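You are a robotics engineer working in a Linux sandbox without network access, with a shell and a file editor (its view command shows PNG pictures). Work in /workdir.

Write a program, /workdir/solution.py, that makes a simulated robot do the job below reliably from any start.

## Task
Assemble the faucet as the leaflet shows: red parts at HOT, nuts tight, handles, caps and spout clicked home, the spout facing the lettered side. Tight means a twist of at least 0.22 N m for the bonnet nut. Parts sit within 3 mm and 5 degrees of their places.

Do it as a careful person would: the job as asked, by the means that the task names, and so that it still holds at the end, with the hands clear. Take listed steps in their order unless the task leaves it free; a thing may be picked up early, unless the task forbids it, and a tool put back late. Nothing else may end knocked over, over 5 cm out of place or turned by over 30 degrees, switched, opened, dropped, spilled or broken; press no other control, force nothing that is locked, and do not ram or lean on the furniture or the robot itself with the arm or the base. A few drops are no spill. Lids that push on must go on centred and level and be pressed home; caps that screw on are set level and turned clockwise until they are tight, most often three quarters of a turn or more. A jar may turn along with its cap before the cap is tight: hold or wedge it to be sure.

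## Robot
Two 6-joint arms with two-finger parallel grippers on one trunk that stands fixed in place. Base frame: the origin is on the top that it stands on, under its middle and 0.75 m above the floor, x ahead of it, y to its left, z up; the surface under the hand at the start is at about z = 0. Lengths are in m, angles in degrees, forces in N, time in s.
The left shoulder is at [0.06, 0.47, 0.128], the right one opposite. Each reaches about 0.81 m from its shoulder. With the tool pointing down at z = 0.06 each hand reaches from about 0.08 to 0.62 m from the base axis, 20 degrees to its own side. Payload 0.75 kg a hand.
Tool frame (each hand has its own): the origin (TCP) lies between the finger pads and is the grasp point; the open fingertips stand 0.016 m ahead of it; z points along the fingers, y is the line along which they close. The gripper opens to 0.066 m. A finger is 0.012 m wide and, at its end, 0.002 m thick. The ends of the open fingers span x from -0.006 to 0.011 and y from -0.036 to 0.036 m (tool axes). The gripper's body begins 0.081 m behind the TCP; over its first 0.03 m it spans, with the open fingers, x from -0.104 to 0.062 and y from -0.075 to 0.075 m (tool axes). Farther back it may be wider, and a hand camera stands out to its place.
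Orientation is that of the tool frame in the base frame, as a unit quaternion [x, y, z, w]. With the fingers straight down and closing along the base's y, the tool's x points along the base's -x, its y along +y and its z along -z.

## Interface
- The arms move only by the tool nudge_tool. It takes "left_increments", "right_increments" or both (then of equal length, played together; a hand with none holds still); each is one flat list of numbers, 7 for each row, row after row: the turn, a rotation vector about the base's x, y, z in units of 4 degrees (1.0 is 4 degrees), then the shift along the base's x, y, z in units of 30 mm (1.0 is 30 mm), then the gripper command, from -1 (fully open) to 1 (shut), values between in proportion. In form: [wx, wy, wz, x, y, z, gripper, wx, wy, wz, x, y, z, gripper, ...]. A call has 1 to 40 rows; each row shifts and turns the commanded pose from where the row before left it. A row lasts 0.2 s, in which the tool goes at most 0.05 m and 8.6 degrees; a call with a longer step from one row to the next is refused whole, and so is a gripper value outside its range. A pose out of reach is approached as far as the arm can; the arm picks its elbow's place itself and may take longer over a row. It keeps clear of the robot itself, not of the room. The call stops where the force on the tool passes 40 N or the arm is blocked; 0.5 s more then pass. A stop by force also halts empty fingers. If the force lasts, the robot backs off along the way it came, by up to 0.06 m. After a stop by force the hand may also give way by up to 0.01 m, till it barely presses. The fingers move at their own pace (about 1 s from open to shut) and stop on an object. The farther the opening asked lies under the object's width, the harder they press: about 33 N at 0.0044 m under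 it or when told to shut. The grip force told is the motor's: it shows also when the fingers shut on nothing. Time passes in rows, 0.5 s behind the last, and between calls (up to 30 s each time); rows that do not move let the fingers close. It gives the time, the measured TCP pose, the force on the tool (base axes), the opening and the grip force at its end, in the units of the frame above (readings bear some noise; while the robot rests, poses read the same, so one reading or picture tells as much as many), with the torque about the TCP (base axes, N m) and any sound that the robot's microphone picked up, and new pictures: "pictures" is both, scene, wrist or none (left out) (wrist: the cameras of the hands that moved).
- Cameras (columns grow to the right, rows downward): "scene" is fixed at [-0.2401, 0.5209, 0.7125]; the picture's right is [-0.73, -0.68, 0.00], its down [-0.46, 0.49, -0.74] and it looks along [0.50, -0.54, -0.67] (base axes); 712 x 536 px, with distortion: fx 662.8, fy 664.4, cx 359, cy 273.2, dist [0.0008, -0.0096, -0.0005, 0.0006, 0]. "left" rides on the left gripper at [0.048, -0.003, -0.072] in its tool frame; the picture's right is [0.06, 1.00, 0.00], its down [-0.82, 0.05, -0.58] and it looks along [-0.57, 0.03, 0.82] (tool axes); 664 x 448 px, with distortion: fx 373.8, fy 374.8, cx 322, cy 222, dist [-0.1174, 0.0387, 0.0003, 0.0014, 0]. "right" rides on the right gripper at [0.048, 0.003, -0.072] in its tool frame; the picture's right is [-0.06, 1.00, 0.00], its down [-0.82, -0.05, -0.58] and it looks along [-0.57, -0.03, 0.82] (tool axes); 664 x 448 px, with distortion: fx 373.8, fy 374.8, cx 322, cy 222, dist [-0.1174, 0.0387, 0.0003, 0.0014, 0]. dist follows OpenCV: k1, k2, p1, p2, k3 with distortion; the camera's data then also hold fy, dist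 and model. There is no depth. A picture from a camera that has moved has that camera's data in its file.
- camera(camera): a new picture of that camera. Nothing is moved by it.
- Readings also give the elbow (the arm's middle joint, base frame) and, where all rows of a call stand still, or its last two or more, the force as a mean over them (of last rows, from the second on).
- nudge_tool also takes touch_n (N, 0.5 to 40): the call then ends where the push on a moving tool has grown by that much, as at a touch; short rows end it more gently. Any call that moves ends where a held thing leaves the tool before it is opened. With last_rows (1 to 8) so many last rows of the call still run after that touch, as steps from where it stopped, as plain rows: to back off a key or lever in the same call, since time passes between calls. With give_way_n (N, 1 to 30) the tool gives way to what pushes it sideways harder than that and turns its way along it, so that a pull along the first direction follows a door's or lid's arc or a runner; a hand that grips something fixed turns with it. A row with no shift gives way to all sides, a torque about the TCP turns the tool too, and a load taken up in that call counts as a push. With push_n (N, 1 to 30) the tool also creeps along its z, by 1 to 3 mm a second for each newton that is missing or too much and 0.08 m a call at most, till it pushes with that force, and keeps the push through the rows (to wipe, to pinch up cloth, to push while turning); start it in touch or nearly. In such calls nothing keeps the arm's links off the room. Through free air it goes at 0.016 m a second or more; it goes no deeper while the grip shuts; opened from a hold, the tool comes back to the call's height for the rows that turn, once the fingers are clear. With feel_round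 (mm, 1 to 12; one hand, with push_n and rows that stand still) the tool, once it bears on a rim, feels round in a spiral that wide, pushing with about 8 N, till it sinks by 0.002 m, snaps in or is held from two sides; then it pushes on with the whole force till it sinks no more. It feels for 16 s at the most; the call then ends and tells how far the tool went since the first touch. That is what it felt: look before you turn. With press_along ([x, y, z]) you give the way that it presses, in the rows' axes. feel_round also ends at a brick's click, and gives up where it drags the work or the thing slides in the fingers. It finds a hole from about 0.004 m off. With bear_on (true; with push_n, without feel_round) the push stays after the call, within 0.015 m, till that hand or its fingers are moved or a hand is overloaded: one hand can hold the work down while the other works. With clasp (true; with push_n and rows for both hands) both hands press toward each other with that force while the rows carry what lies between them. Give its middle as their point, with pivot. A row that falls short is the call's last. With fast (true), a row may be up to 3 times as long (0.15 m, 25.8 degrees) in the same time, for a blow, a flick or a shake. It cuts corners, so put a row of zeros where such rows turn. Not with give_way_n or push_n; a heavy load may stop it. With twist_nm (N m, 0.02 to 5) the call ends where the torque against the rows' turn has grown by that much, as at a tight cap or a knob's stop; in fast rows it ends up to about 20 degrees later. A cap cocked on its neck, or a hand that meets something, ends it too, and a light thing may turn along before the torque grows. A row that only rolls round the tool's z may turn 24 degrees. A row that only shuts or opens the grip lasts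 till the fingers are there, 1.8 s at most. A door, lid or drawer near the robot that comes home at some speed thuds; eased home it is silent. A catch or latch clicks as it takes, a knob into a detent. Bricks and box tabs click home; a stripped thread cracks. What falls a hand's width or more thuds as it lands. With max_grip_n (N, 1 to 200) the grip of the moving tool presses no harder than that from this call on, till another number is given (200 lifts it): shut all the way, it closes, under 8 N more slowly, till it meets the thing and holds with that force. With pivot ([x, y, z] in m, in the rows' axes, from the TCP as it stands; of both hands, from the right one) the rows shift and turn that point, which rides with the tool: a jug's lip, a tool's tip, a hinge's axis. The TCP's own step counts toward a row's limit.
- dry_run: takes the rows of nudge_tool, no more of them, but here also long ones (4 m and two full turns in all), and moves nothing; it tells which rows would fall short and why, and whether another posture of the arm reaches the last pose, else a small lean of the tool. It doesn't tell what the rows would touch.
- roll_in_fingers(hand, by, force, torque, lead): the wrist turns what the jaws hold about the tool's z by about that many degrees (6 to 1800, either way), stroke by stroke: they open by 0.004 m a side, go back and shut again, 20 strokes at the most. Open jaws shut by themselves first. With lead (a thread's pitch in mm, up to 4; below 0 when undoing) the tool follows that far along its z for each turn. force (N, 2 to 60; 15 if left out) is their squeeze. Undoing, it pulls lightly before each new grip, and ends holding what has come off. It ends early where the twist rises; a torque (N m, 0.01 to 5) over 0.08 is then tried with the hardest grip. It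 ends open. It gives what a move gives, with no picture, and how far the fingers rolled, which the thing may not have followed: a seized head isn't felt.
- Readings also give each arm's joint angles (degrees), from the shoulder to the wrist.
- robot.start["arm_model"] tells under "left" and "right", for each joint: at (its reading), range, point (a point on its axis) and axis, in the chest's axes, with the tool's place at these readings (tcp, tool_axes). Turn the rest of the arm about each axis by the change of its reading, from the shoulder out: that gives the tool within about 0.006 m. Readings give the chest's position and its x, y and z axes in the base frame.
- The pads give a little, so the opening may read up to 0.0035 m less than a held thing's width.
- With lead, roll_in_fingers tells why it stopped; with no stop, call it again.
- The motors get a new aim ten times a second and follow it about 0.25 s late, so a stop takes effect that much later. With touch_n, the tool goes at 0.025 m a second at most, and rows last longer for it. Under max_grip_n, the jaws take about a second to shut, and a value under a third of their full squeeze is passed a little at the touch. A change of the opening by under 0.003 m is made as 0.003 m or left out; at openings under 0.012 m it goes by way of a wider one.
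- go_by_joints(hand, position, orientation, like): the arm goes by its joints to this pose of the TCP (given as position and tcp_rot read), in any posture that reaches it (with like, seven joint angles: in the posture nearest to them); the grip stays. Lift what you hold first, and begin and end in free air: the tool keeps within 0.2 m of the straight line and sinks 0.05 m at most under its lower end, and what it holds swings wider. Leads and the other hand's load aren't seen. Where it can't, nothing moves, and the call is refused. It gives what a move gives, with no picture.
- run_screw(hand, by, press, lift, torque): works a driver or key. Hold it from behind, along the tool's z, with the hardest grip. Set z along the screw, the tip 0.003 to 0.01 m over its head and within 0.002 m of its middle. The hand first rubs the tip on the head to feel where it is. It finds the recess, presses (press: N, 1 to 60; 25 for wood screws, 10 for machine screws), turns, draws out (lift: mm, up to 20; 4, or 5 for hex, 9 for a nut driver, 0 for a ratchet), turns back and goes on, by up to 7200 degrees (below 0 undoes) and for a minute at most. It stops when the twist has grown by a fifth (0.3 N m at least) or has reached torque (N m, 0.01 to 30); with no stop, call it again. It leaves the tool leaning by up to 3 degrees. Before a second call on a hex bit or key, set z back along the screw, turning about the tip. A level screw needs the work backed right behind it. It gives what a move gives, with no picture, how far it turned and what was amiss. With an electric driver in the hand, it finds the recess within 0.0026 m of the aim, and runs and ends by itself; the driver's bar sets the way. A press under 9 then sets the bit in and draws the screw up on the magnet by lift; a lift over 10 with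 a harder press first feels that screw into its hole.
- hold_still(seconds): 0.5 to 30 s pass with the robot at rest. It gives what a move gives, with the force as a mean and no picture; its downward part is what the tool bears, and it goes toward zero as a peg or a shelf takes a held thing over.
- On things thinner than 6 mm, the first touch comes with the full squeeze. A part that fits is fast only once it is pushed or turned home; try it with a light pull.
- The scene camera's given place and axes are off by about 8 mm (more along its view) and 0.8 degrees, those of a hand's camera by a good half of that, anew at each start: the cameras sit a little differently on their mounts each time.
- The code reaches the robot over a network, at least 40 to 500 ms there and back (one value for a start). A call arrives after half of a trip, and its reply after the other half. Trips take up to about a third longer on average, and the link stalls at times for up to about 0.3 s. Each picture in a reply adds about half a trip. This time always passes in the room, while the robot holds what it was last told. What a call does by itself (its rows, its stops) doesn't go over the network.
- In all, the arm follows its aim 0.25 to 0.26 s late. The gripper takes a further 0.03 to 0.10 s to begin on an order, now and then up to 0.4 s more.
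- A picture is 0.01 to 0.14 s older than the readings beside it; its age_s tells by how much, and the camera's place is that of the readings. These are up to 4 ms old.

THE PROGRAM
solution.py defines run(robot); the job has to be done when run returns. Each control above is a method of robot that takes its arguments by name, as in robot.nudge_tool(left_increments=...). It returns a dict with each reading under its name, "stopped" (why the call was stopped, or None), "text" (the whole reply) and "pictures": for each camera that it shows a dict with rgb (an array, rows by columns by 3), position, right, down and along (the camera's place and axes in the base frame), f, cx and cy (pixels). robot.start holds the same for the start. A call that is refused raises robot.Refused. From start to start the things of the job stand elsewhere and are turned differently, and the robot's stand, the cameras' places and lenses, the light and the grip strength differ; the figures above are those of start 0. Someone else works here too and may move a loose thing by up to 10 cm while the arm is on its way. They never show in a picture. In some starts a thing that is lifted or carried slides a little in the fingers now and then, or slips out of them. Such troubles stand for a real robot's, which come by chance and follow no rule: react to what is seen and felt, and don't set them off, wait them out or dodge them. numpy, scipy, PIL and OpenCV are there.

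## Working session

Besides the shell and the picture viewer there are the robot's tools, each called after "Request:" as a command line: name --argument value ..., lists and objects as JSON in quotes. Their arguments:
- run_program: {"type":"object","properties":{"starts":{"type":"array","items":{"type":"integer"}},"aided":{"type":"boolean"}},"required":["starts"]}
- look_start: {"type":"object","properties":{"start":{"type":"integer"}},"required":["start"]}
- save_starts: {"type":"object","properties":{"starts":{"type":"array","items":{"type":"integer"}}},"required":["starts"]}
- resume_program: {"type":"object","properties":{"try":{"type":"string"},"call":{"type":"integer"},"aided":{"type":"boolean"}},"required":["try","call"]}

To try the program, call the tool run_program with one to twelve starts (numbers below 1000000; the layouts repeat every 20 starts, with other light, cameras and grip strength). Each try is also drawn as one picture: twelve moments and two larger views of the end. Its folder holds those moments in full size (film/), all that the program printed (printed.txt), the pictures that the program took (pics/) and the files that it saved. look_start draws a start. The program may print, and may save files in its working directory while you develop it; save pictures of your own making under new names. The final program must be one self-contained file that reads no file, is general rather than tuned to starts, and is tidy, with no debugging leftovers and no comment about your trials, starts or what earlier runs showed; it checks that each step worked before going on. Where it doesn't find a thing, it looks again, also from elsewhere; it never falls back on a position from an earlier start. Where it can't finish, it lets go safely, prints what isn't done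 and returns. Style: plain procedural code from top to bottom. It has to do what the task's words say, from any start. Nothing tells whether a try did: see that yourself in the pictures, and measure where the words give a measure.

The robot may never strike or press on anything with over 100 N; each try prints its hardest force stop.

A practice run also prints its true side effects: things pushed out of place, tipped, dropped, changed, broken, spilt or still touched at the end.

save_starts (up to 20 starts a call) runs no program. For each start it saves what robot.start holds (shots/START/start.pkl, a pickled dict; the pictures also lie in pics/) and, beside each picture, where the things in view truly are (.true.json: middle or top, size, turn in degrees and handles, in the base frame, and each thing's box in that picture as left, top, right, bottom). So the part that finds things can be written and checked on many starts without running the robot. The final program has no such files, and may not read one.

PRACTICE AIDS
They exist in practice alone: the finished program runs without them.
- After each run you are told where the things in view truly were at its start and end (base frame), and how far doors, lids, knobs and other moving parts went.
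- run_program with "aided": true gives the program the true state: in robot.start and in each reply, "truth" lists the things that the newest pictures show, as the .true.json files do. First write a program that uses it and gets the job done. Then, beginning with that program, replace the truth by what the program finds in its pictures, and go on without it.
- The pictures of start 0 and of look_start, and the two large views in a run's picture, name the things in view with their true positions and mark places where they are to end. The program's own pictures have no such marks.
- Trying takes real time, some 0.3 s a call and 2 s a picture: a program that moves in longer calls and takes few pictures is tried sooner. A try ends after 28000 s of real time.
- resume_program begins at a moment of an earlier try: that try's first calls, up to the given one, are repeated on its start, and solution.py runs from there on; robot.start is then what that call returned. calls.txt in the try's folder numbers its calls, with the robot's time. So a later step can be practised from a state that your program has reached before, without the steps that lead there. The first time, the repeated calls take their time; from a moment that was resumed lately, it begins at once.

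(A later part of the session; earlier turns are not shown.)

```bash
cd /workdir && cat src/20_arm.py devrun.py
```

```text
# ---------------------------------------------------------------- the arms

JOINTS = [0, 1, 3, 4, 5, 6]
SAG = np.radians([0, -3.15, -0.55, -7.8, -6.25, 0])  # how far each command must lead its joint, per metre of the hand's lever
DRAG = np.radians([[0.14, 0.31, 0.38, 0.1, 0.22, 0.18], [0, 1.85, 0, 0, 0, 0]])  # the same for friction: fixed and per metre
EFFORT = np.radians([0.7, 0.6, 0.8, 1.5, 1.2, 1.5]) ** -2  # reluctance to use each joint for a fine correction
STIFFNESS = np.array([160.0, 300.0, 340.0, 54.0, 140.0, 50.0])  # N m per radian
LIMITS = np.radians([[-60, 75.5], [-100, 69], [20, 174], [-102, 102], [13, 123], [-170, 170]])
CRANK = np.arctan2(0.0595, 0.3)  # the elbow's offset from the upper arm's line
OPEN = 0.066


def load_arm(start, hand):
    """Joint axes, limits and camera mount of one arm, with an empty calibration."""
    model, chest = start["arm_model"][hand], np.array(start["chest position"])
    axes = unit(np.array(model["axis"])[JOINTS])
    tool = Rotation.from_matrix(np.array(model["tool_axes"]).T).as_matrix()
    cross = np.array([[[0, -z, y], [z, 0, -x], [-y, x, 0]] for x, y, z in axes])
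    picture = start["pictures"][hand]
    camera = np.array([picture["right"], picture["down"], picture["along"]]).T
    arm = SimpleNamespace(
        zero=np.radians(model["at"])[JOINTS], limits=np.radians(model["range"])[JOINTS],
        points=np.array(model["point"])[JOINTS] + chest, axes=axes, cross=cross, square=cross @ cross,
        tool=pose(np.array(model["tcp"]) + chest, tool), error=np.zeros(12), lead=np.zeros(6),
        opening=OPEN, held=None, grip=np.eye(4), first_grip=np.eye(4))
    arm.q = arm.zero.copy()
    arm.mount = inverse(arm.tool) @ pose(picture["position"], Rotation.from_matrix(camera).as_matrix())
    return arm


def forward(hand, q):
    """Tool pose at joint angles q, and a point on and the direction of each joint's axis."""
    arm = S.arm[hand]
    a = (q - arm.zero)[:, None, None]
    turns = np.eye(3) + np.sin(a) * arm.cross + (1 - np.cos(a)) * arm.square
    R, t = np.eye(3), np.zeros(3)
    points, axes = np.empty((6, 3)), np.empty((6, 3))
    for i in range(6):
        points[i], axes[i] = R @ arm.points[i] + t, R @ arm.axes[i]
        R = R @ turns[i]
        t = points[i] - R @ arm.points[i]
    return pose(t, R) @ arm.tool, points, axes


def jacobian(T, points, axes):
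    return np.r_[np.cross(axes, T[:3, 3] - points).T, axes.T]


def tool_pose(hand, q=None):
    """Where the tool truly is when the joints read q."""
    arm = S.arm[hand]
    return forward(hand, (arm.q if q is None else q) + arm.error[:6])[0]


def camera_mount(hand):
    arm = S.arm[hand]
    return arm.mount @ twist(arm.error[6:])


def solve_arm(hand, T, near):
    """Joint readings near the given ones that truly put the tool at T; None if there are none."""
    arm = S.arm[hand]
    q = near + arm.error[:6]
    for _ in range(25):
        F, points, axes = forward(hand, q)
        miss = difference(F, T)
        if np.abs(miss).max() < 2e-5:
            q = q - arm.error[:6]
            inside = (q > arm.limits[:, 0] + 0.05) & (q < arm.limits[:, 1] - 0.05)
            return q if inside.all() and q[2] > np.radians(20) else None
        J = jacobian(F, points, axes)
        step = np.linalg.solve(J.T @ J + 1e-5 * np.eye(6), J.T @ miss)
        q = q + step * min(1.0, 0.5 / np.abs(step).max())
    return None


def postures(hand, poses):
    """For a stack of tool poses: joint readings with the elbow up, which of them the arm can take, elbows and wrists."""
    arm = S.arm[hand]
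    shoulder, sense = arm.points[1], arm.axes[0, 2]
    upper, fore, tool = np.linalg.norm(np.diff([shoulder, arm.points[2], arm.points[4], arm.tool[:3, 3]], axis=0), axis=1)
    wrist = poses[:, :3, 3] - tool * poses[:, :3, 2]
    x, y, z = (wrist - shoulder).T
    bearing, slope, span = np.arctan2(y, x), np.arctan2(np.hypot(x, y), z), np.sqrt(x * x + y * y + z * z)
    first = slope - np.arccos(np.clip((upper ** 2 + span ** 2 - fore ** 2) / (2 * upper * span), -1, 1))
    second = slope + np.arccos(np.clip((fore ** 2 + span ** 2 - upper ** 2) / (2 * fore * span), -1, 1))
    elbow = shoulder + upper * np.c_[np.sin(first) * np.cos(bearing), np.sin(first) * np.sin(bearing), np.cos(first)]
    M = Rotation.from_euler("ZY", np.c_[bearing, second]).as_matrix().transpose(0, 2, 1) @ poses[:, :3, :3]
    q = np.c_[sense * bearing, first - CRANK, second - first + CRANK, sense * np.arctan2(M[:, 1, 2], M[:, 0, 2]),
              np.arccos(np.clip(M[:, 2, 2], -1, 1)), sense * np.arctan2(M[:, 2, 1], -M[:, 2, 0])] - arm.error[:6]
    return q, (span < 0.598) & (q > LIMITS[:, 0]).all(1) & (q < LIMITS[:, 1]).all(1), elbow, wrist


def posture(hand, T):
    """Joint readings for one tool pose; None if it is out of reach."""
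    q, possible = postures(hand, T[None])[:2]
    return q[0] if possible[0] else None


def take_readings(reply):
    """Refine each arm's rounded joint angles with its finer position reading."""
    S.reply = reply
    for hand, arm in S.arm.items():
        q = np.radians(reply[hand + "_joint angles"])[JOINTS]
        T = pose(reply[hand + "_position"], Rotation.from_quat(reply[hand + "_tcp_rot"]).as_matrix())
        F, points, axes = forward(hand, q)
        J, weight = jacobian(F, points, axes), np.array([30.0, 30.0, 30.0, 0.7, 0.7, 0.7])
        arm.q = q + np.linalg.solve(J.T * weight @ J + np.eye(6), J.T * weight @ difference(F, T))
        arm.width = reply[hand + "_grip_width"]


def leads(hand, q):
    """How far each joint's command must lead it to bear the arm's weight, and how much more to overcome friction."""
    T, joints, axes = forward(hand, q)
    lever = (np.cross(UP, apply(T, -0.12 * UP) - joints) * axes).sum(1)
    return SAG * lever, DRAG[0] + DRAG[1] * np.abs(lever)


def grip_value(hand):
    return float(np.clip(1 - 2 * S.arm[hand].opening / OPEN, -1, 1))


def send(hand, commands, **options):
    """Run joint commands as rows; the arm's lead keeps account of how far its command lies ahead of it."""
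    arm = S.arm[hand]
    command = arm.q + arm.lead
    commands = [q for a, b in zip([command] + commands, commands) for q in swept(hand, a, b, 1.4)]
    for first in range(0, len(commands), 40):
        rows = []
        for goal in commands[first:first + 40]:
            step = difference(forward(hand, command)[0], forward(hand, goal)[0])
            rows += [*(np.degrees(step[3:]) / 4), *(step[:3] / 0.03), grip_value(hand)]
            command = goal
        reply = S.robot.nudge_tool(**{hand + "_increments": [float(x) for x in rows]}, **options)
        take_readings(reply)
        if "out of reach" in reply["text"] and not reply["stopped"]:
            reply["stopped"] = "out of reach"
        arm.lead = leads(hand, arm.q)[0] if reply["stopped"] else command - arm.q
        if "pop" in str(reply.get("heard")):
            note_pop(hand)
        if reply["stopped"]:
            break
    check_grip(hand)
    return reply


def note_pop(hand):
    """A pop means that the clicked part nearest to the fingers has come out again."""
    clicked = [part for part in S.parts if part.clicked]
    if clicked:
        part = min(clicked, key=lambda part: (part.hand != hand, np.linalg.norm(middle(part) - tool_pose(hand)[:3, 3])))
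        part.clicked = part.done = False


def check_grip(hand):
    """Notice when a part has slipped out of the fingers."""
    arm = S.arm[hand]
    part = arm.held
    if part is not None and (arm.width < 3 * MM or "left the" in (S.reply["stopped"] or "")):
        part.pose, arm.held = tool_pose(hand) @ arm.grip, None
        forget(part)
        raise Trouble("the %s slipped out of the fingers" % name_of(part))


def play(hand, path, contact=False, **options):
    """Follow a path of joint readings, each command leading its joint against weight and friction."""
    arm = S.arm[hand]
    q, commands = arm.q, []
    sag, drag = leads(hand, q)
    slack = np.clip(arm.lead - sag, -drag, drag)
    if np.abs(arm.lead - sag - slack).max() > np.radians(0.5):
        commands = swept(hand, q + arm.lead, q + sag + slack)
    for goal in path:
        sag, drag = leads(hand, goal)
        slack, q = np.clip(slack + 8 * (goal - q), -drag, drag), goal
        commands.append(goal + sag + slack)
    reply = send(hand, commands, **options)
    if reply["stopped"] and not contact:
        raise Trouble("the %s arm was stopped" % hand)
    if not reply["stopped"] and np.linalg.norm(reply[hand + "_contact_force"]) < 6.5:
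        arm.lead = sag + slack
    return reply


def stay(hand, rows=1, **options):
    """Keep the arm's command as it is."""
    arm = S.arm[hand]
    return send(hand, [arm.q + arm.lead] * rows, **options)


def felt(hand):
    """The force with which the tool presses down."""
    return S.reply.get(hand + "_mean force", S.reply[hand + "_contact_force"])[2]


def press_lead(hand):
    """How far each joint's command must lead it for each newton with which the tool presses down."""
    arm = S.arm[hand]
    return -jacobian(*forward(hand, arm.q + arm.error[:6]))[2] / STIFFNESS


def relax(hand, spares=(0.8, 1.1, 1.4)):
    """Take the load off the arm where it stands, backing off by these shares of its friction."""
    arm = S.arm[hand]
    for spare in spares:
        sag, drag = leads(hand, arm.q)
        send(hand, swept(hand, arm.q + arm.lead, arm.q + sag - spare * drag * [0, 1, 1, 0, 0, 0]))
        if felt(hand) < 4:
            return


def straight(hand, A, B, near, step=0.02, turn=5.0):
    """Joint readings along the straight line from pose A to pose B; None if it leaves the reach."""
    d = difference(A, B)
    count = int(max(1, np.ceil(np.linalg.norm(d[:3]) / step), np.ceil(np.degrees(np.linalg.norm(d[3:])) / turn)))
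    path = []
    for k in range(1, count + 1):
        near = solve_arm(hand, nudged(A, d * k / count), near)
        if near is None:
            return None
        path.append(near)
    return path


def swept(hand, start, goal, stride=1.0):
    """Joint readings evenly spaced from start to goal, each within a row of the one before."""
    poses = [forward(hand, q)[0] for q in np.linspace(start, goal, 7)]
    steps = np.array([difference(A, B) for A, B in zip(poses, poses[1:])])
    rows = 6 * max(np.linalg.norm(steps[:, :3], axis=1).max() / 0.03, np.linalg.norm(steps[:, 3:], axis=1).max() / 0.1)
    return list(np.linspace(start, goal, int(rows / stride) + 2)[1:])


def glide(hand, T, step=0.02, turn=5.0, **options):
    """Move the tool in a straight line to T."""
    path = straight(hand, tool_pose(hand), T, S.arm[hand].q, step, turn)
    if path is None:
        raise Trouble("a place is out of the %s arm's reach" % hand)
    return play(hand, path, **options)


def settle(hand, T, within=0.7 * MM, height=1.5 * MM, point=np.zeros(3), tries=10):
    """Correct the pose, sparing the stiff joints, until this point of the tool lies where T puts it; False if something is met."""
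    arm = S.arm[hand]
    for _ in range(tries):
        now, joints, axes = forward(hand, arm.q + arm.error[:6])
        miss = difference(now @ pose(point), T @ pose(point))
        if np.hypot(*miss[:2]) < within and abs(miss[2]) < height and np.linalg.norm(miss[3:]) < np.radians(1.2):
            break
        scale = 1 / np.array([within, within, 1.5 * height, 0.025, 0.025, 0.025])
        J, miss = jacobian(now @ pose(point), joints, axes) * scale[:, None], miss * scale
        change = np.zeros(6)
        for moving in (slice(None), None):
            if moving is None:
                moving = np.abs(change) > np.radians(0.05)
            A, change = J[:, moving], np.zeros(6)
            change[moving] = np.linalg.solve(A.T @ A + np.diag(EFFORT[moving]), A.T @ miss)
        play(hand, swept(hand, arm.q, arm.q + change))
        if felt(hand) > 6:
            relax(hand)
            return False
    return True


def creep(hand, T, point=np.zeros(3), stage=0.008):
    """Go straight to T in short stages, each aimed anew; False if something is met."""
    way = apply(T, point) - apply(tool_pose(hand), point)
    for share in np.linspace(1, 0, int(np.linalg.norm(way) / stage) + 2)[1:]:
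        glide(hand, shifted(T, -share * way))
        if felt(hand) > 6 or not settle(hand, shifted(T, -share * way), 1.0 * MM, 4 * MM, point, 2):
            relax(hand)
            return False
    return True


def set_fingers(hand, opening, **options):
    """Open or shut the fingers with the arm at rest."""
    arm = S.arm[hand]
    arm.opening = opening
    return stay(hand, 3, **options)


"""dev harness: logging wrapper + checkpoints"""
import sys,os,pickle,time,copy,traceback
sys.path.insert(0,'/workdir')
import numpy as np
import prog as P
from prog import *
np.set_printoptions(precision=2,suppress=True,linewidth=170)
class Logged:
    def __init__(s,robot):
        s.robot=robot; s.start=robot.start; s.Refused=robot.Refused; s.n=0; s.truth=robot.start.get('truth'); s.tag=''
        os.makedirs('rec',exist_ok=True); s.f=open('log.pkl','wb'); s.txt=open('dev.txt','w'); s.last=robot.start; s.all={}
        s.rec('start',{},robot.start)
    def say(s,*a):
        print(f'[{s.n} t{s.last.get("t",0):.0f}]',*a,file=s.txt,flush=True)
    def rec(s,name,kw,r):
        d={k:v for k,v in r.items() if k!='pictures'}; d.update(call=name,kw=kw,n=s.n,tag=s.tag)
        if 't' in r: s.last=r
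        if r.get('truth'): s.truth=r['truth']
        if r.get('pictures'):
            extra={}
            if hasattr(S,'arm'): extra=dict(errors={h:a.error.copy() for h,a in S.arm.items()},body=getattr(S,'body',None))
            base=d if 't' in r else dict({k:v for k,v in s.last.items() if k!='pictures'},**d)
            pickle.dump(dict(base,pictures=r['pictures'],**extra),open(f'rec/{s.n:04d}.pkl','wb'))
        pickle.dump(d,s.f); s.f.flush()
        if name!='start' and (r.get('stopped') or r.get('heard')):
            s.say('   >>',name,str(r.get('stopped'))[:90],r.get('heard'))
    def __getattr__(s,name):
        f=getattr(s.robot,name)
        def call(**kw):
            r=f(**kw); s.n+=1; s.rec(name,kw,r); return r
        return call
def checkpoint(name):
    r=S.robot; d={k:v for k,v in vars(S).items() if k not in('robot','reply')}
    if 'calibration' in d: d['calibration']=[]
    pickle.dump(dict(state=d,n=r.n,t=r.last['t'],truth=r.truth),open(f'ck_{name}.pkl','wb')); r.say('CHECKPOINT',name,r.n)
def restore(robot,run,name):
    c=pickle.load(open(f'/workdir/runs/{run}/ck_{name}.pkl','rb')); vars(S).update(c['state']); S.robot=Logged(robot); S.robot.n=c['n']
    S.robot.truth=S.robot.truth or c['truth']
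    S.robot.say('restored',run,name,c['t'],robot.start.get('t'))
    take_readings(robot.start)
    return S.robot
def things(name,r=None):
    return [t for t in (r or S.robot.truth) if t['name']==name]
def calib_str():
    return ' | '.join(f"{h[0]} {np.degrees(a.error[:6]).round(1)} {(a.error[6:9]*1e3).round(1)} {np.degrees(a.error[9:]).round(1)}" for h,a in S.arm.items())+f" body {(S.body[:2,3]*1e3).round(1)} {heading(S.body[:3,0]):.2f}"
def err(hand,T):
    d=difference(T,tool_pose(hand)); return np.r_[d[:3]*1e3,np.degrees(d[3:])].round(2)
def readlog(run):
    out=[]
    with open(f'/workdir/runs/{run}/log.pkl','rb') as f:
        while True:
            try: out.append(pickle.load(f))
            except EOFError: return out
KIND={'hot valve':('valve','red'),'cold valve':('valve','blue'),'bonnet nut':('nut',None),'bell cover':('bell',None),'spout sleeve':('sleeve',None),'cross handle':('handle',None),'hot index cap':('cap','red'),'cold index cap':('cap','blue'),'gooseneck spout':('spout',None)}
def gauge(truth):
    """transform taking true base coords to calibrated coords, from the body"""
    b=things('faucet body',truth)[0]; return S.body@inverse(pose([*b['centre'][:2],0],spin(UP,b['yaw']+90)))
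def truth_parts(truth,G=np.eye(4)):
    out=[]
    for t in truth:
        if t['name'] in KIND and 'size' in t:
            k,c=KIND[t['name']]; c0=np.array(t['centre'])
            if k=='spout':
                R=spin(UP,t['yaw']-90); T=pose(c0-R@[0.0465,0,0.095],R)
            else:
                R=spin(UP,t['yaw'])@spin([0,1,0],t['tilt']); T=pose(c0-R[:,2]*t['size'][2]/2,R)
            p=new_part(k,G@T,c); p.truth=t; p.centre=apply(G,c0); out.append(p)
    return out
def truth_leaflet(truth):
    L=things('faucet leaflet',truth)
    if not L: return [solid(S.body@pose([0.38,0,0.1]),[0.2,0.33,0.17])]
    L=L[0]; F=pose([*L['centre'][:2],0],spin(UP,L['yaw']+90))@pose([-0.0965,0,0],spin([0,1,0],17))
    return [solid(F@pose([0.05,0,0.14]),[0.05,0.21,0.14])]
def ft(hand):
    r=S.reply; return f"F{np.round(r[hand+'_contact_force'],1)} M{np.round(r[hand+'_ft_torque'],2)} w{r[hand+'_grip_width']*1e3:.1f} g{r[hand+'_grip_force']}"
def dpose(A,B):
    d=difference(A,B); return np.r_[d[:3]*1e3,np.degrees(d[3:])].round(2)
def find(kind,colour=None,k=0): return [p for p in S.parts if p.kind==kind and p.colour==colour][k]
def snap(name,v,pts=(),gamma=.8): cv2.imwrite(name+'.png',show(v,pts,gamma=gamma))
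def show(v,pts=(),gamma=1):
    im=(255*cv2.cvtColor(v.lab,cv2.COLOR_Lab2BGR).clip(0,1)**gamma).astype(np.uint8)
    for k,Q in enumerate(pts):
        for u,w in Q:
            if abs(u)<3000 and abs(w)<3000: cv2.circle(im,(int(round(u)),int(round(w))),1,((0,255,0),(255,0,255),(255,255,0))[k%3],-1)
    return im[::-1,::-1].copy()
def outline(v,kind,colour,T): return project(v,apply(T,part_edges(kind,colour,apply(inverse(T),v.camera[:3,3]))[:,:3]))
def held_outline(v,hand):
    a=S.arm[hand]; return outline(v,a.held.kind,a.held.colour,v.tool@a.grip)
def body_outline(v): return project(v,apply(S.body,body_edges(apply(inverse(S.body),v.camera[:3,3]))[:,:3]))
def say(*a): S.robot.say(*a)
def shot(name,v,pts=()):
    os.makedirs('shots',exist_ok=True); cv2.imwrite(f'shots/{S.robot.n:04d}_{len(os.listdir("shots")):03d}_{name}.jpg',show(v,pts,gamma=.8))
def true_of(part,near):
    T=S.robot.truth
    if not T or not things('faucet body',T): return None
    c=[q for q in truth_parts(T,gauge(T)) if (q.kind,q.colour)==(part.kind,part.colour)]
    return min(c,key=lambda q:np.linalg.norm(q.centre-near)) if c else None
def centre_of(kind,T): return apply(T,[0.0465,0,0.095]) if kind=='spout' else apply(T,STACKS[kind][-1][2]/2*MM*UP)
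def held_truth(hand,G):
    p=S.arm[hand].held; T=tool_pose(hand)@G; c=centre_of(p.kind,T); q=true_of(p,c)
    return '' if q is None else f"TRUTH d{((q.centre-c)*1e3).round(1)} tilt {q.truth['tilt']} vs {angle(T[:3,2],UP):.0f}"
def seat_truth(p):
    c=centre_of(p.kind,seat_pose(p.kind,p.boss)); q=true_of(p,c)
    return '' if q is None else f"TRUTH d{((q.centre-c)*1e3).round(1)} tilt {q.truth['tilt']} yaw {q.truth['yaw']-things('faucet body')[0]['yaw']}"
def pose_truth(p):
    c=centre_of(p.kind,p.pose); q=true_of(p,c)
    return '' if q is None else f"TRUTH d{((q.centre-c)*1e3).round(1)} tilt {q.truth['tilt']}"
def where():
    tb=sys.exc_info()[2]; loc=[]
    for fr,_ in traceback.walk_tb(tb): loc.append((fr.f_code.co_name,{k:v for k,v in fr.f_locals.items() if isinstance(v,(str,float,int,np.ndarray)) or k in('part','move')}))
    d={k:v for k,v in vars(S).items() if k not in('robot','reply')}; d['calibration']=[]
    pickle.dump(dict(state=d,n=S.robot.n,t=S.robot.last['t'],truth=S.robot.truth,frames=loc),open(f'ck_tr{S.robot.n}.pkl','wb'))
    return ' < '.join(f.name for f in traceback.extract_tb(sys.exc_info()[2])[::-1][:6])
for _n in 'where pose_truth say shot err ft dpose outline held_outline body_outline checkpoint calib_str held_truth seat_truth'.split(): setattr(P,_n,globals()[_n])
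def guarded(f,*a):
    try: f(*a)
    except Exception: say(traceback.format_exc())
```

```bash
cd /workdir && cat src/45_parts.py src/50_paths.py
```

```text
# ---------------------------------------------------------------- the parts

# A part's frame has its origin in the middle of its foot and z along its axis. Sizes are in mm.
TINT = {"red": (0, -0.95, -0.25), "blue": (0.1, 0, 1), "brass": (0, 0, -1), "chrome": ANY}
KNOB = [(4, 10), (3.7, 17), (6.1, 23.6), (5.9, 25.8), (2.9, 27.8)]
KNOB_HEIGHT = 12.3
SHAPES = {  # turned pieces: material, then (radius, height) from the foot up; a third number marks a crease
    "valve": [("paint", [(8.9, 0), (9.9, 0.9), (9.9, 21.8), (6.7, 21.8), (6.7, 35.8), (5.9, 36.6)]),
              ("brass", [(3.7, 36.6), (3.7, 53.1), (3.1, 53.8)])],
    "nut": [("brass", [(18.7, 0), (18.7, 15.3), (18.2, 16, 1)])],
    "bell": [("chrome", [(24.75, 0), (24.75, 2), (23.75, 3.5), (23.55, 23), (22.45, 26.8), (13.05, 35, 1)])],
    "sleeve": [("chrome", [(21.4, 0), (21.5, 3, 1), (20.2, 4), (20.2, 23, 1), (19.5, 24)])],
    "handle": [("chrome", [(10.6, 0, 1), (10, 6), (10.2, 20.4, 1)]), ("brass", [(4.3, 20.4), (4.55, 25.2), (4, 26)])],
    "cap": [("paint", [(10.3, 0), (10.2, 10.6), (7.9, 12.4), (4, 13.7)])],
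    "spout": [("chrome", [(18, 21.5), (18, 27, 1), (14, 31, 1), (8, 31), (8, 131)])]}
HOLES = {"nut": [(7.3, 16), (14.5, 0)], "bell": [(7.6, 35), (22, 0)], "sleeve": [(14.3, 24), (14.5, 0)],
         "handle": [(4.4, 0)], "cap": [(5.6, 0)]}  # radius and height of the dark openings
STACKS = {"valve": [(10, 0, 22), (6.7, 22, 37), (4, 37, 54)], "nut": [(19, 0, 16)], "bell": [(24.5, 0, 35)],
          "sleeve": [(21, 0, 24)], "handle": [(28, 0, 18.5), (5, 18.5, 26)], "cap": [(10.5, 0, 14)], "spout": [(18, 0, 31)]}
SPOUT = [50.0, 131.0, 119.0, 8.0]
AERATOR = [(10.5, 103.5), (10.5, 119.5)]


def spout_line():
    bend, top, outlet, _ = SPOUT
    a = np.radians(np.arange(0, 181, 15))
    return np.r_[[[0, 0, 0]], np.c_[bend - bend * np.cos(a), 0 * a, top + bend * np.sin(a)], [[2 * bend, 0, outlet]]] * MM


def new_part(kind, T, colour=None):
    return SimpleNamespace(kind=kind, colour=colour, pose=T, boss=None, hand=None, strayed=False, clicked=False, done=False)


def turned(T, material, profile, ends=True):
    """A solid of revolution about the z of pose T, with sample points on its rims and flanks."""
    rz = np.array([vertex[:2] for vertex in profile], float) * MM
    along = unit(np.diff(np.r_[[[0, rz[0, 1]]], rz, [[0, rz[-1, 1]]]], axis=0))
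    normals = np.c_[along[:, 1], -along[:, 0]]
    rims, flanks = [np.zeros((0, 11))], [np.zeros((0, 5))]
    for i, (r, z) in enumerate(rz):
        (r1, z1), (r2, z2) = normals[i], normals[i + 1]
        if r1 * z2 - z1 * r2 > 0 and ends:
            a = np.linspace(0, 2 * np.pi, int(10 + 1.7 * r / MM), endpoint=False)
            rims.append(np.c_[np.cos(a), np.sin(a), np.tile([r, z, r1, z1, r2, z2, len(profile[i]) > 2, i, 0], (len(a), 1))])
        if i and z - rz[i - 1, 1] > 1.5 * MM:
            count = int(np.ceil(np.linalg.norm(rz[i] - rz[i - 1]) / (3.5 * MM)))
            share = (np.arange(count)[:, None] + 0.5) / count
            flanks.append(np.c_[rz[i - 1] + share * (rz[i] - rz[i - 1]), np.tile(normals[i], (count, 1)), i - 1 + share])
    return SimpleNamespace(pose=T, back=inverse(T), material=material, rz=rz,
                           rims=np.concatenate(rims), flanks=np.concatenate(flanks))


def build_shapes():
    """The turned pieces of each kind of part."""
    shapes = {kind: [turned(np.eye(4), *piece) for piece in pieces] for kind, pieces in SHAPES.items()}
    for yaw in range(0, 360, 90):
        T = pose(KNOB_HEIGHT * MM * UP, spin(UP, yaw) @ spin([0, 1, 0], 90))
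        shapes["handle"].append(turned(T, "chrome", KNOB))
    shapes["spout"].append(turned(pose([2 * SPOUT[0] * MM, 0, 0]), "chrome", AERATOR))
    line = spout_line()[1:]
    for a, b in zip(line, line[1:]):
        profile = [(SPOUT[3], 0), (SPOUT[3], np.linalg.norm(b - a) / MM)]
        shapes["spout"].append(turned(pose(a, swing(UP, b - a)), "chrome", profile, ends=False))
    return shapes


def piece_edges(piece, eye, colour):
    """Outline and creases of a turned piece as seen from the eye, all in the piece's frame."""
    c, s, r, z, r1, z1, r2, z2, crease = piece.rims.T[:9]
    out, up = c * eye[0] + s * eye[1] - r, eye[2] - z
    first, second = r1 * out + z1 * up > 0, r2 * out + z2 * up > 0
    rims = np.c_[r * c, r * s, z, -s, c, 0 * c, (r1 + r2) * c, (r1 + r2) * s, z1 + z2, np.outer(first != second, colour)]
    edges = [rims[(first != second) | (first & (crease > 0))]]
    r, z, nr, nz = piece.flanks.T[:4]
    cosine = (r - nz * (eye[2] - z) / nr) / (np.hypot(eye[0], eye[1]) + 1e-9)
    r, z, nr, nz, cosine = (x[np.abs(cosine) < 0.95] for x in (r, z, nr, nz, cosine))
    for side in (1, -1):
        a = np.arctan2(eye[1], eye[0]) + side * np.arccos(cosine)
        c, s = np.cos(a), np.sin(a)
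        edges.append(np.c_[r * c, r * s, z, -nz * c, -nz * s, nr, nr * c, nr * s, nz, np.tile(colour, (len(r), 1))])
    return np.concatenate(edges)


def part_edges(kind, colour, eye):
    """The edges of a part that show from the eye, both in the part's frame."""
    edges = []
    for piece in S.shapes[kind]:
        tint = TINT[colour if piece.material == "paint" else piece.material]
        edges.append(carried(piece.pose, piece_edges(piece, apply(piece.back, eye), tint)))
    for radius, height in HOLES.get(kind, []):
        if unit(eye - height * MM * UP)[2] * (1 if height else -1) > 0.2:
            edges.append(ring_edge(height * MM * UP, radius * MM, int(10 + 1.7 * radius), (0.8, 0, 0)))
    edges = np.concatenate(edges)
    rays = edges[:, None, :3] + unit(eye - edges[:, :3])[:, None] * (np.geomspace(1.5, 45, 14) * MM)[:, None]
    hidden = np.zeros(len(edges), bool)
    for piece in S.shapes[kind][:6]:
        x, y, z = apply(piece.back, rays).T
        hidden |= (np.hypot(x, y) < np.interp(z, piece.rz[:, 1], piece.rz[:, 0], 0, 0) - 0.3 * MM).any(0)
    return edges[~hidden]


def match_part(view, part, reach):
    """The part's edges found in the view, with their points in the part's frame."""
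    back = inverse(part.pose)
    edges = part_edges(part.kind, part.colour, apply(back, view.camera[:3, 3]))
    match = match_edges(view, carried(part.pose, edges), reach)
    match.points = apply(back, match.points)
    return match


def fit_part(part, views, reaches, doubt, centre=np.zeros(3)):
    """Move the part onto its edges in the views; doubt is how far this point of it may shift and turn, in base axes."""
    start, stiffness = part.pose @ pose(centre), np.asarray(doubt, float) ** -2
    for reach in reaches:
        matches = [match_part(view, part, reach) for view in views]
        for _ in range(3):
            pivot, good = part.pose @ pose(centre), 0
            H, g = np.diag(stiffness), stiffness * difference(start, pivot)
            for view, match in zip(views, matches):
                points = apply(part.pose, match.points)
                r, d, w = misfit(view, match, points, max(0.7, reach / 4))
                J = np.c_[d, np.cross(points - pivot[:3, 3], d)]
                H, g, good = H + 0.3 * J.T * w @ J, g + 0.3 * J.T * w @ r, good + (match.weight * (np.abs(r) < 1)).sum()
            part.pose = nudged(pivot, -np.linalg.solve(H, g)) @ pose(-centre)
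    tried = sum(match.tried for match in matches)
    part.evidence, part.tried = good - 0.35 * tried, tried
    return good / max(tried, 1)


# ---------------------------------------------------------------- clearance and routes

FINGER_BALLS = np.array([[-2, 1, 13, 3], [7, 1, 13, 3], [-3, 3, 4, 4], [3, 3, 4, 4], [9, 3, 4, 4], [-6, 6, -7, 7],
                         [11, 6, -7, 7], [-10, 11, -22, 10], [14, 11, -22, 10], [-13, 16, -40, 13],
                         [16, 16, -40, 13], [1, 16, -58, 18]]) * MM  # x, y beyond the pad, z, radius
PALM_BALLS = np.array([[x, y, -82, 19] for x in (-13, 9) for y in (-61, -37, -12, 12, 37, 61)]
                      + [[x, y, z, 21] for x, z in ((-97, -112), (-75, -118)) for y in (-9, 9)]
                      + [[50, 0, -78, 15], [-45, 0, -115, 24], [-12, 0, -112, 28], [0, 0, -150, 40],
                         [0, 0, -195, 38]]) * MM
ELBOW_OUT = 0.075  # how far an elbow may lean out beyond its shoulder, where a wall may be
KEEP_OUT = [(0, 0.78, (1, 0.1, 1)), (0, -0.78, (1, 0.1, 1)), (0.5, 0, (0.1, 1, 1)), (0.39, 0.6, (0.1, 0.14, 0.22)),
            (0.39, -0.6, (0.1, 0.14, 0.22))]  # walls and the far corners of the counter: x and y from the body, half sizes


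def solid(T, half, corner=0.0):
    """A box with these half sizes whose upright corners are rounded."""
    return np.r_[T[:3, :3].ravel(), T[:3, 3], half, corner]


def rod(a, b, radius):
    a, b = np.asarray(a, float), np.asarray(b, float)
    return solid(pose((a + b) / 2, swing(UP, b - a)), [radius, radius, np.linalg.norm(b - a) / 2], radius)


def gaps(solids, balls):
    """Distance of each ball from the nearest solid."""
    R, corner = solids[:, :9].reshape(-1, 3, 3), solids[:, 15]
    local = np.abs(balls[:, :3] @ R - solids[:, None, 9:12] @ R) - solids[:, None, 12:15]
    x, y, z = local[..., 0] + corner[:, None], local[..., 1] + corner[:, None], local[..., 2]
    flat = np.hypot(np.maximum(x, 0), np.maximum(y, 0)) + np.minimum(np.maximum(x, y), 0) - corner[:, None]
    return (np.hypot(np.maximum(flat, 0), np.maximum(z, 0)) + np.minimum(np.maximum(flat, z), 0)).min(0) - balls[:, 3]


def part_solids(part):
    solids = [rod(*apply(part.pose, np.outer([low, high], UP) * MM), radius * MM) for radius, low, high in STACKS[part.kind]]
    if part.kind == "spout":
        line = apply(part.pose, spout_line())
        solids += [rod(a, b, 11 * MM) for a, b in zip(line, line[1:])]
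    return solids


def part_balls(kind):
    if kind == "spout":
        line = spout_line()
        return np.array([[*p, 0.015] for a, b in zip(line, line[1:]) for p in np.linspace(a, b, 5)])
    return np.array([[0, 0, (low + high) / 2, np.hypot(radius, (high - low) / 2)] for radius, low, high in STACKS[kind]]) * MM


def arm_solids(hand):
    arm = S.arm[hand]
    T, joints, _ = forward(hand, arm.q + arm.error[:6])
    return [rod(joints[1], joints[2], 0.05), rod(joints[2], joints[4], 0.05),
            solid(T @ pose([-0.025, 0, -0.11]), [0.095, 0.08, 0.13], 0.04)]


def obstacles(hand=None, without=()):
    """Solids for all that stands on the table, and for the other arm if a hand is named."""
    solids = [solid(S.body @ pose(BLOCK[2] / 2 * UP), BLOCK * [1, 1, 0.5]),
              solid(S.body @ pose(PLATE / 2 * UP), [0.029, 0.132, PLATE / 2], 0.027),
              rod([0, 0, 0], [0, 0, 0.09], 0.05), rod([0, 0, 0], [0, 0, 0.6], 0.03)]
    solids += [rod(*apply(S.body, [mouth * [1, 1, 0], mouth]), 0.0145) for mouth in BOSS.values()]
    solids += [solid(pose(S.body[:3, 3] + [x, y, 0]), half) for x, y, half in KEEP_OUT]
    for name, arm in S.arm.items():
        foot = arm.points[0] * [1, 1, 0]
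        solids.append(rod(foot, foot + 0.15 * UP, 0.108))
        if hand not in (None, name):
            solids += arm_solids(name)
    for part in S.parts:
        if part.hand is None and not any(part is other for other in without):
            solids += part_solids(part)
    return np.array(solids + S.scenery)


def hand_balls(opening):
    fingers = FINGER_BALLS + [0, opening / 2, 0, 0]
    return np.r_[fingers, fingers * [1, -1, 1, 1], PALM_BALLS]


def moved_balls(T, balls):
    return np.c_[apply(T, balls[:, :3]), balls[:, 3]]


def clearance(hand, q, solids):
    """The least distance of the arm, and of what it holds, from the solids and the table."""
    arm = S.arm[hand]
    own = hand_balls(max(arm.width, 0.0))
    if arm.held is not None:
        own = np.r_[own, moved_balls(arm.grip, part_balls(arm.held.kind))]
    T, joints, _ = forward(hand, q + arm.error[:6])
    balls = np.r_[moved_balls(T, own), np.c_[np.linspace(joints[2], joints[4], 7), [0.045] * 7]]
    elbow = ELBOW_OUT + 0.02 - SIDE[hand] * (joints[2, 1] - joints[1, 1])
    return min(gaps(solids, balls).min(), (balls[:, 2] - balls[:, 3]).min() - 0.008, elbow)


def raised(hand, q, height, drift):
    """Joint readings with the tool lifted to this height and shifted by the drift, drawn in as far as the reach requires."""
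    T = tool_pose(hand, q)
    if height < T[2, 3] + 0.01:
        return q
    T = shifted(T, [*drift, height - T[2, 3]])
    out = T[:3, 3] - 0.2 * T[:3, 2] - S.arm[hand].points[1]
    excess = np.hypot(*out[:2]) - np.sqrt(max(0.585 ** 2 - out[2] ** 2, 0.01))
    high = posture(hand, shifted(T, -max(excess, 0.0) * unit(out * [1, 1, 0])))
    return q if high is None or np.abs(high - q).max() > np.pi / 2 else high


def ways(hand, goal, drifts):
    """Paths of joint readings to the goal, each higher than the one before."""
    start = S.arm[hand].q
    far = np.linalg.norm(tool_pose(hand)[:2, 3] - tool_pose(hand, goal)[:2, 3]) > 0.09
    for height in (0.0, 0.1, 0.14, 0.18, 0.22, 0.26, 0.3)[int(far):]:
        first, last = raised(hand, start, height, drifts[0]), raised(hand, goal, height, drifts[1])
        for stops in ([first, last], [first, rest_posture(hand), last])[:1 + (height > 0.25)]:
            legs = [swept(hand, a, b) + [b] for a, b in zip([start] + stops, stops + [goal]) if np.abs(a - b).max() > 1e-6]
            yield sum(legs, [])[:-1] or [goal]


def route(hand, goal):
    """A path to the goal that comes near things only at its ends; None if there is none."""
    solids, ends = obstacles(hand), (S.arm[hand].q, goal)
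    rooms = np.array([clearance(hand, q, solids) for q in ends]) - 0.002
    points = np.array([tool_pose(hand, q)[:3, 3] for q in ends])
    for drifts in [np.zeros((2, 2)), *np.random.default_rng(0).uniform(-0.1, 0.1, (10, 2, 2))]:
        passable = []
        for path in ways(hand, goal, drifts):
            room = np.array([clearance(hand, q, solids) for q in path])
            away = np.linalg.norm(np.array([tool_pose(hand, q)[None, :3, 3] for q in path]) - points, axis=2)
            lack = (np.minimum((rooms + 0.4 * away).min(1), 0.03) - room).max()
            if lack <= 0:
                return path
            if room.min() > min(*rooms, 0.006):
                passable.append((lack + 2e-4 * len(path), path))
        if passable:
            return min(passable, key=lambda way: way[0])[1]
    return None


def travel(hand, T):
    """Bring the tool to T through free air; an empty hand may come the last bit along its fingers."""
    for back in (0.0, 0.04, 0.02) if S.arm[hand].held is None else (0.0,):
        goal = posture(hand, backed(T, back))
        path = None if goal is None else route(hand, goal)
        if path is not None:
            play(hand, path)
            if back:
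                glide(hand, T)
            return
    raise Trouble("the %s arm has no free way" % hand)


def rest_pose(hand):
    return pose([0.33, 0.35 * SIDE[hand], 0.3], facing(0))


def rest_posture(hand):
    return posture(hand, rest_pose(hand))


def park(hand):
    if np.linalg.norm(tool_pose(hand)[:3, 3] - rest_pose(hand)[:3, 3]) > 0.04:
        travel(hand, rest_pose(hand))


def view_pose(hand, target, yaw, pitch, distance, off=20.0):
    """Tool pose from which the camera sees the target that far away, off degrees from the fingers' line."""
    R = facing(yaw, pitch)
    return pose(target - R @ (S.arm[hand].mount[:3, 3] + distance * spin([0, -1, 0], off)[:, 2]), R)


def free_posture(hand, T, solids, room=0.02):
    """Joint readings for T if the arm has that much room there, else None."""
    q = posture(hand, T)
    return q if q is not None and clearance(hand, q, solids) >= room else None


def look_at(hand, target, yaw, distance, pitch=0.0, turns=(0, 25, -25, 50, -50)):
    """A picture of the target from about this direction; None if the arm has no room for one."""
    solids = obstacles(hand)
    for turn in turns:
        for lean in (0, 10, -10, 20, -20, 30, -30, 40):
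            T = view_pose(hand, target, yaw + turn, pitch + lean, distance)
            goal = free_posture(hand, T, solids, 0.015)
            if goal is not None and route(hand, goal) is not None:
                travel(hand, T)
                return look(hand)
    return None


def scene_view():
    """A picture from the fixed camera, with both arms out of its way."""
    for hand in HANDS:
        park(hand)
    picture = S.robot.camera(camera="scene")["pictures"]["scene"]
    view = plain_view(picture, camera=pose(picture["position"], np.array([picture["right"], picture["down"], picture["along"]]).T))
    view.covered = np.pad(np.zeros(np.subtract(view.lab.shape[:2], 8)), 4, constant_values=255)
    return view
```

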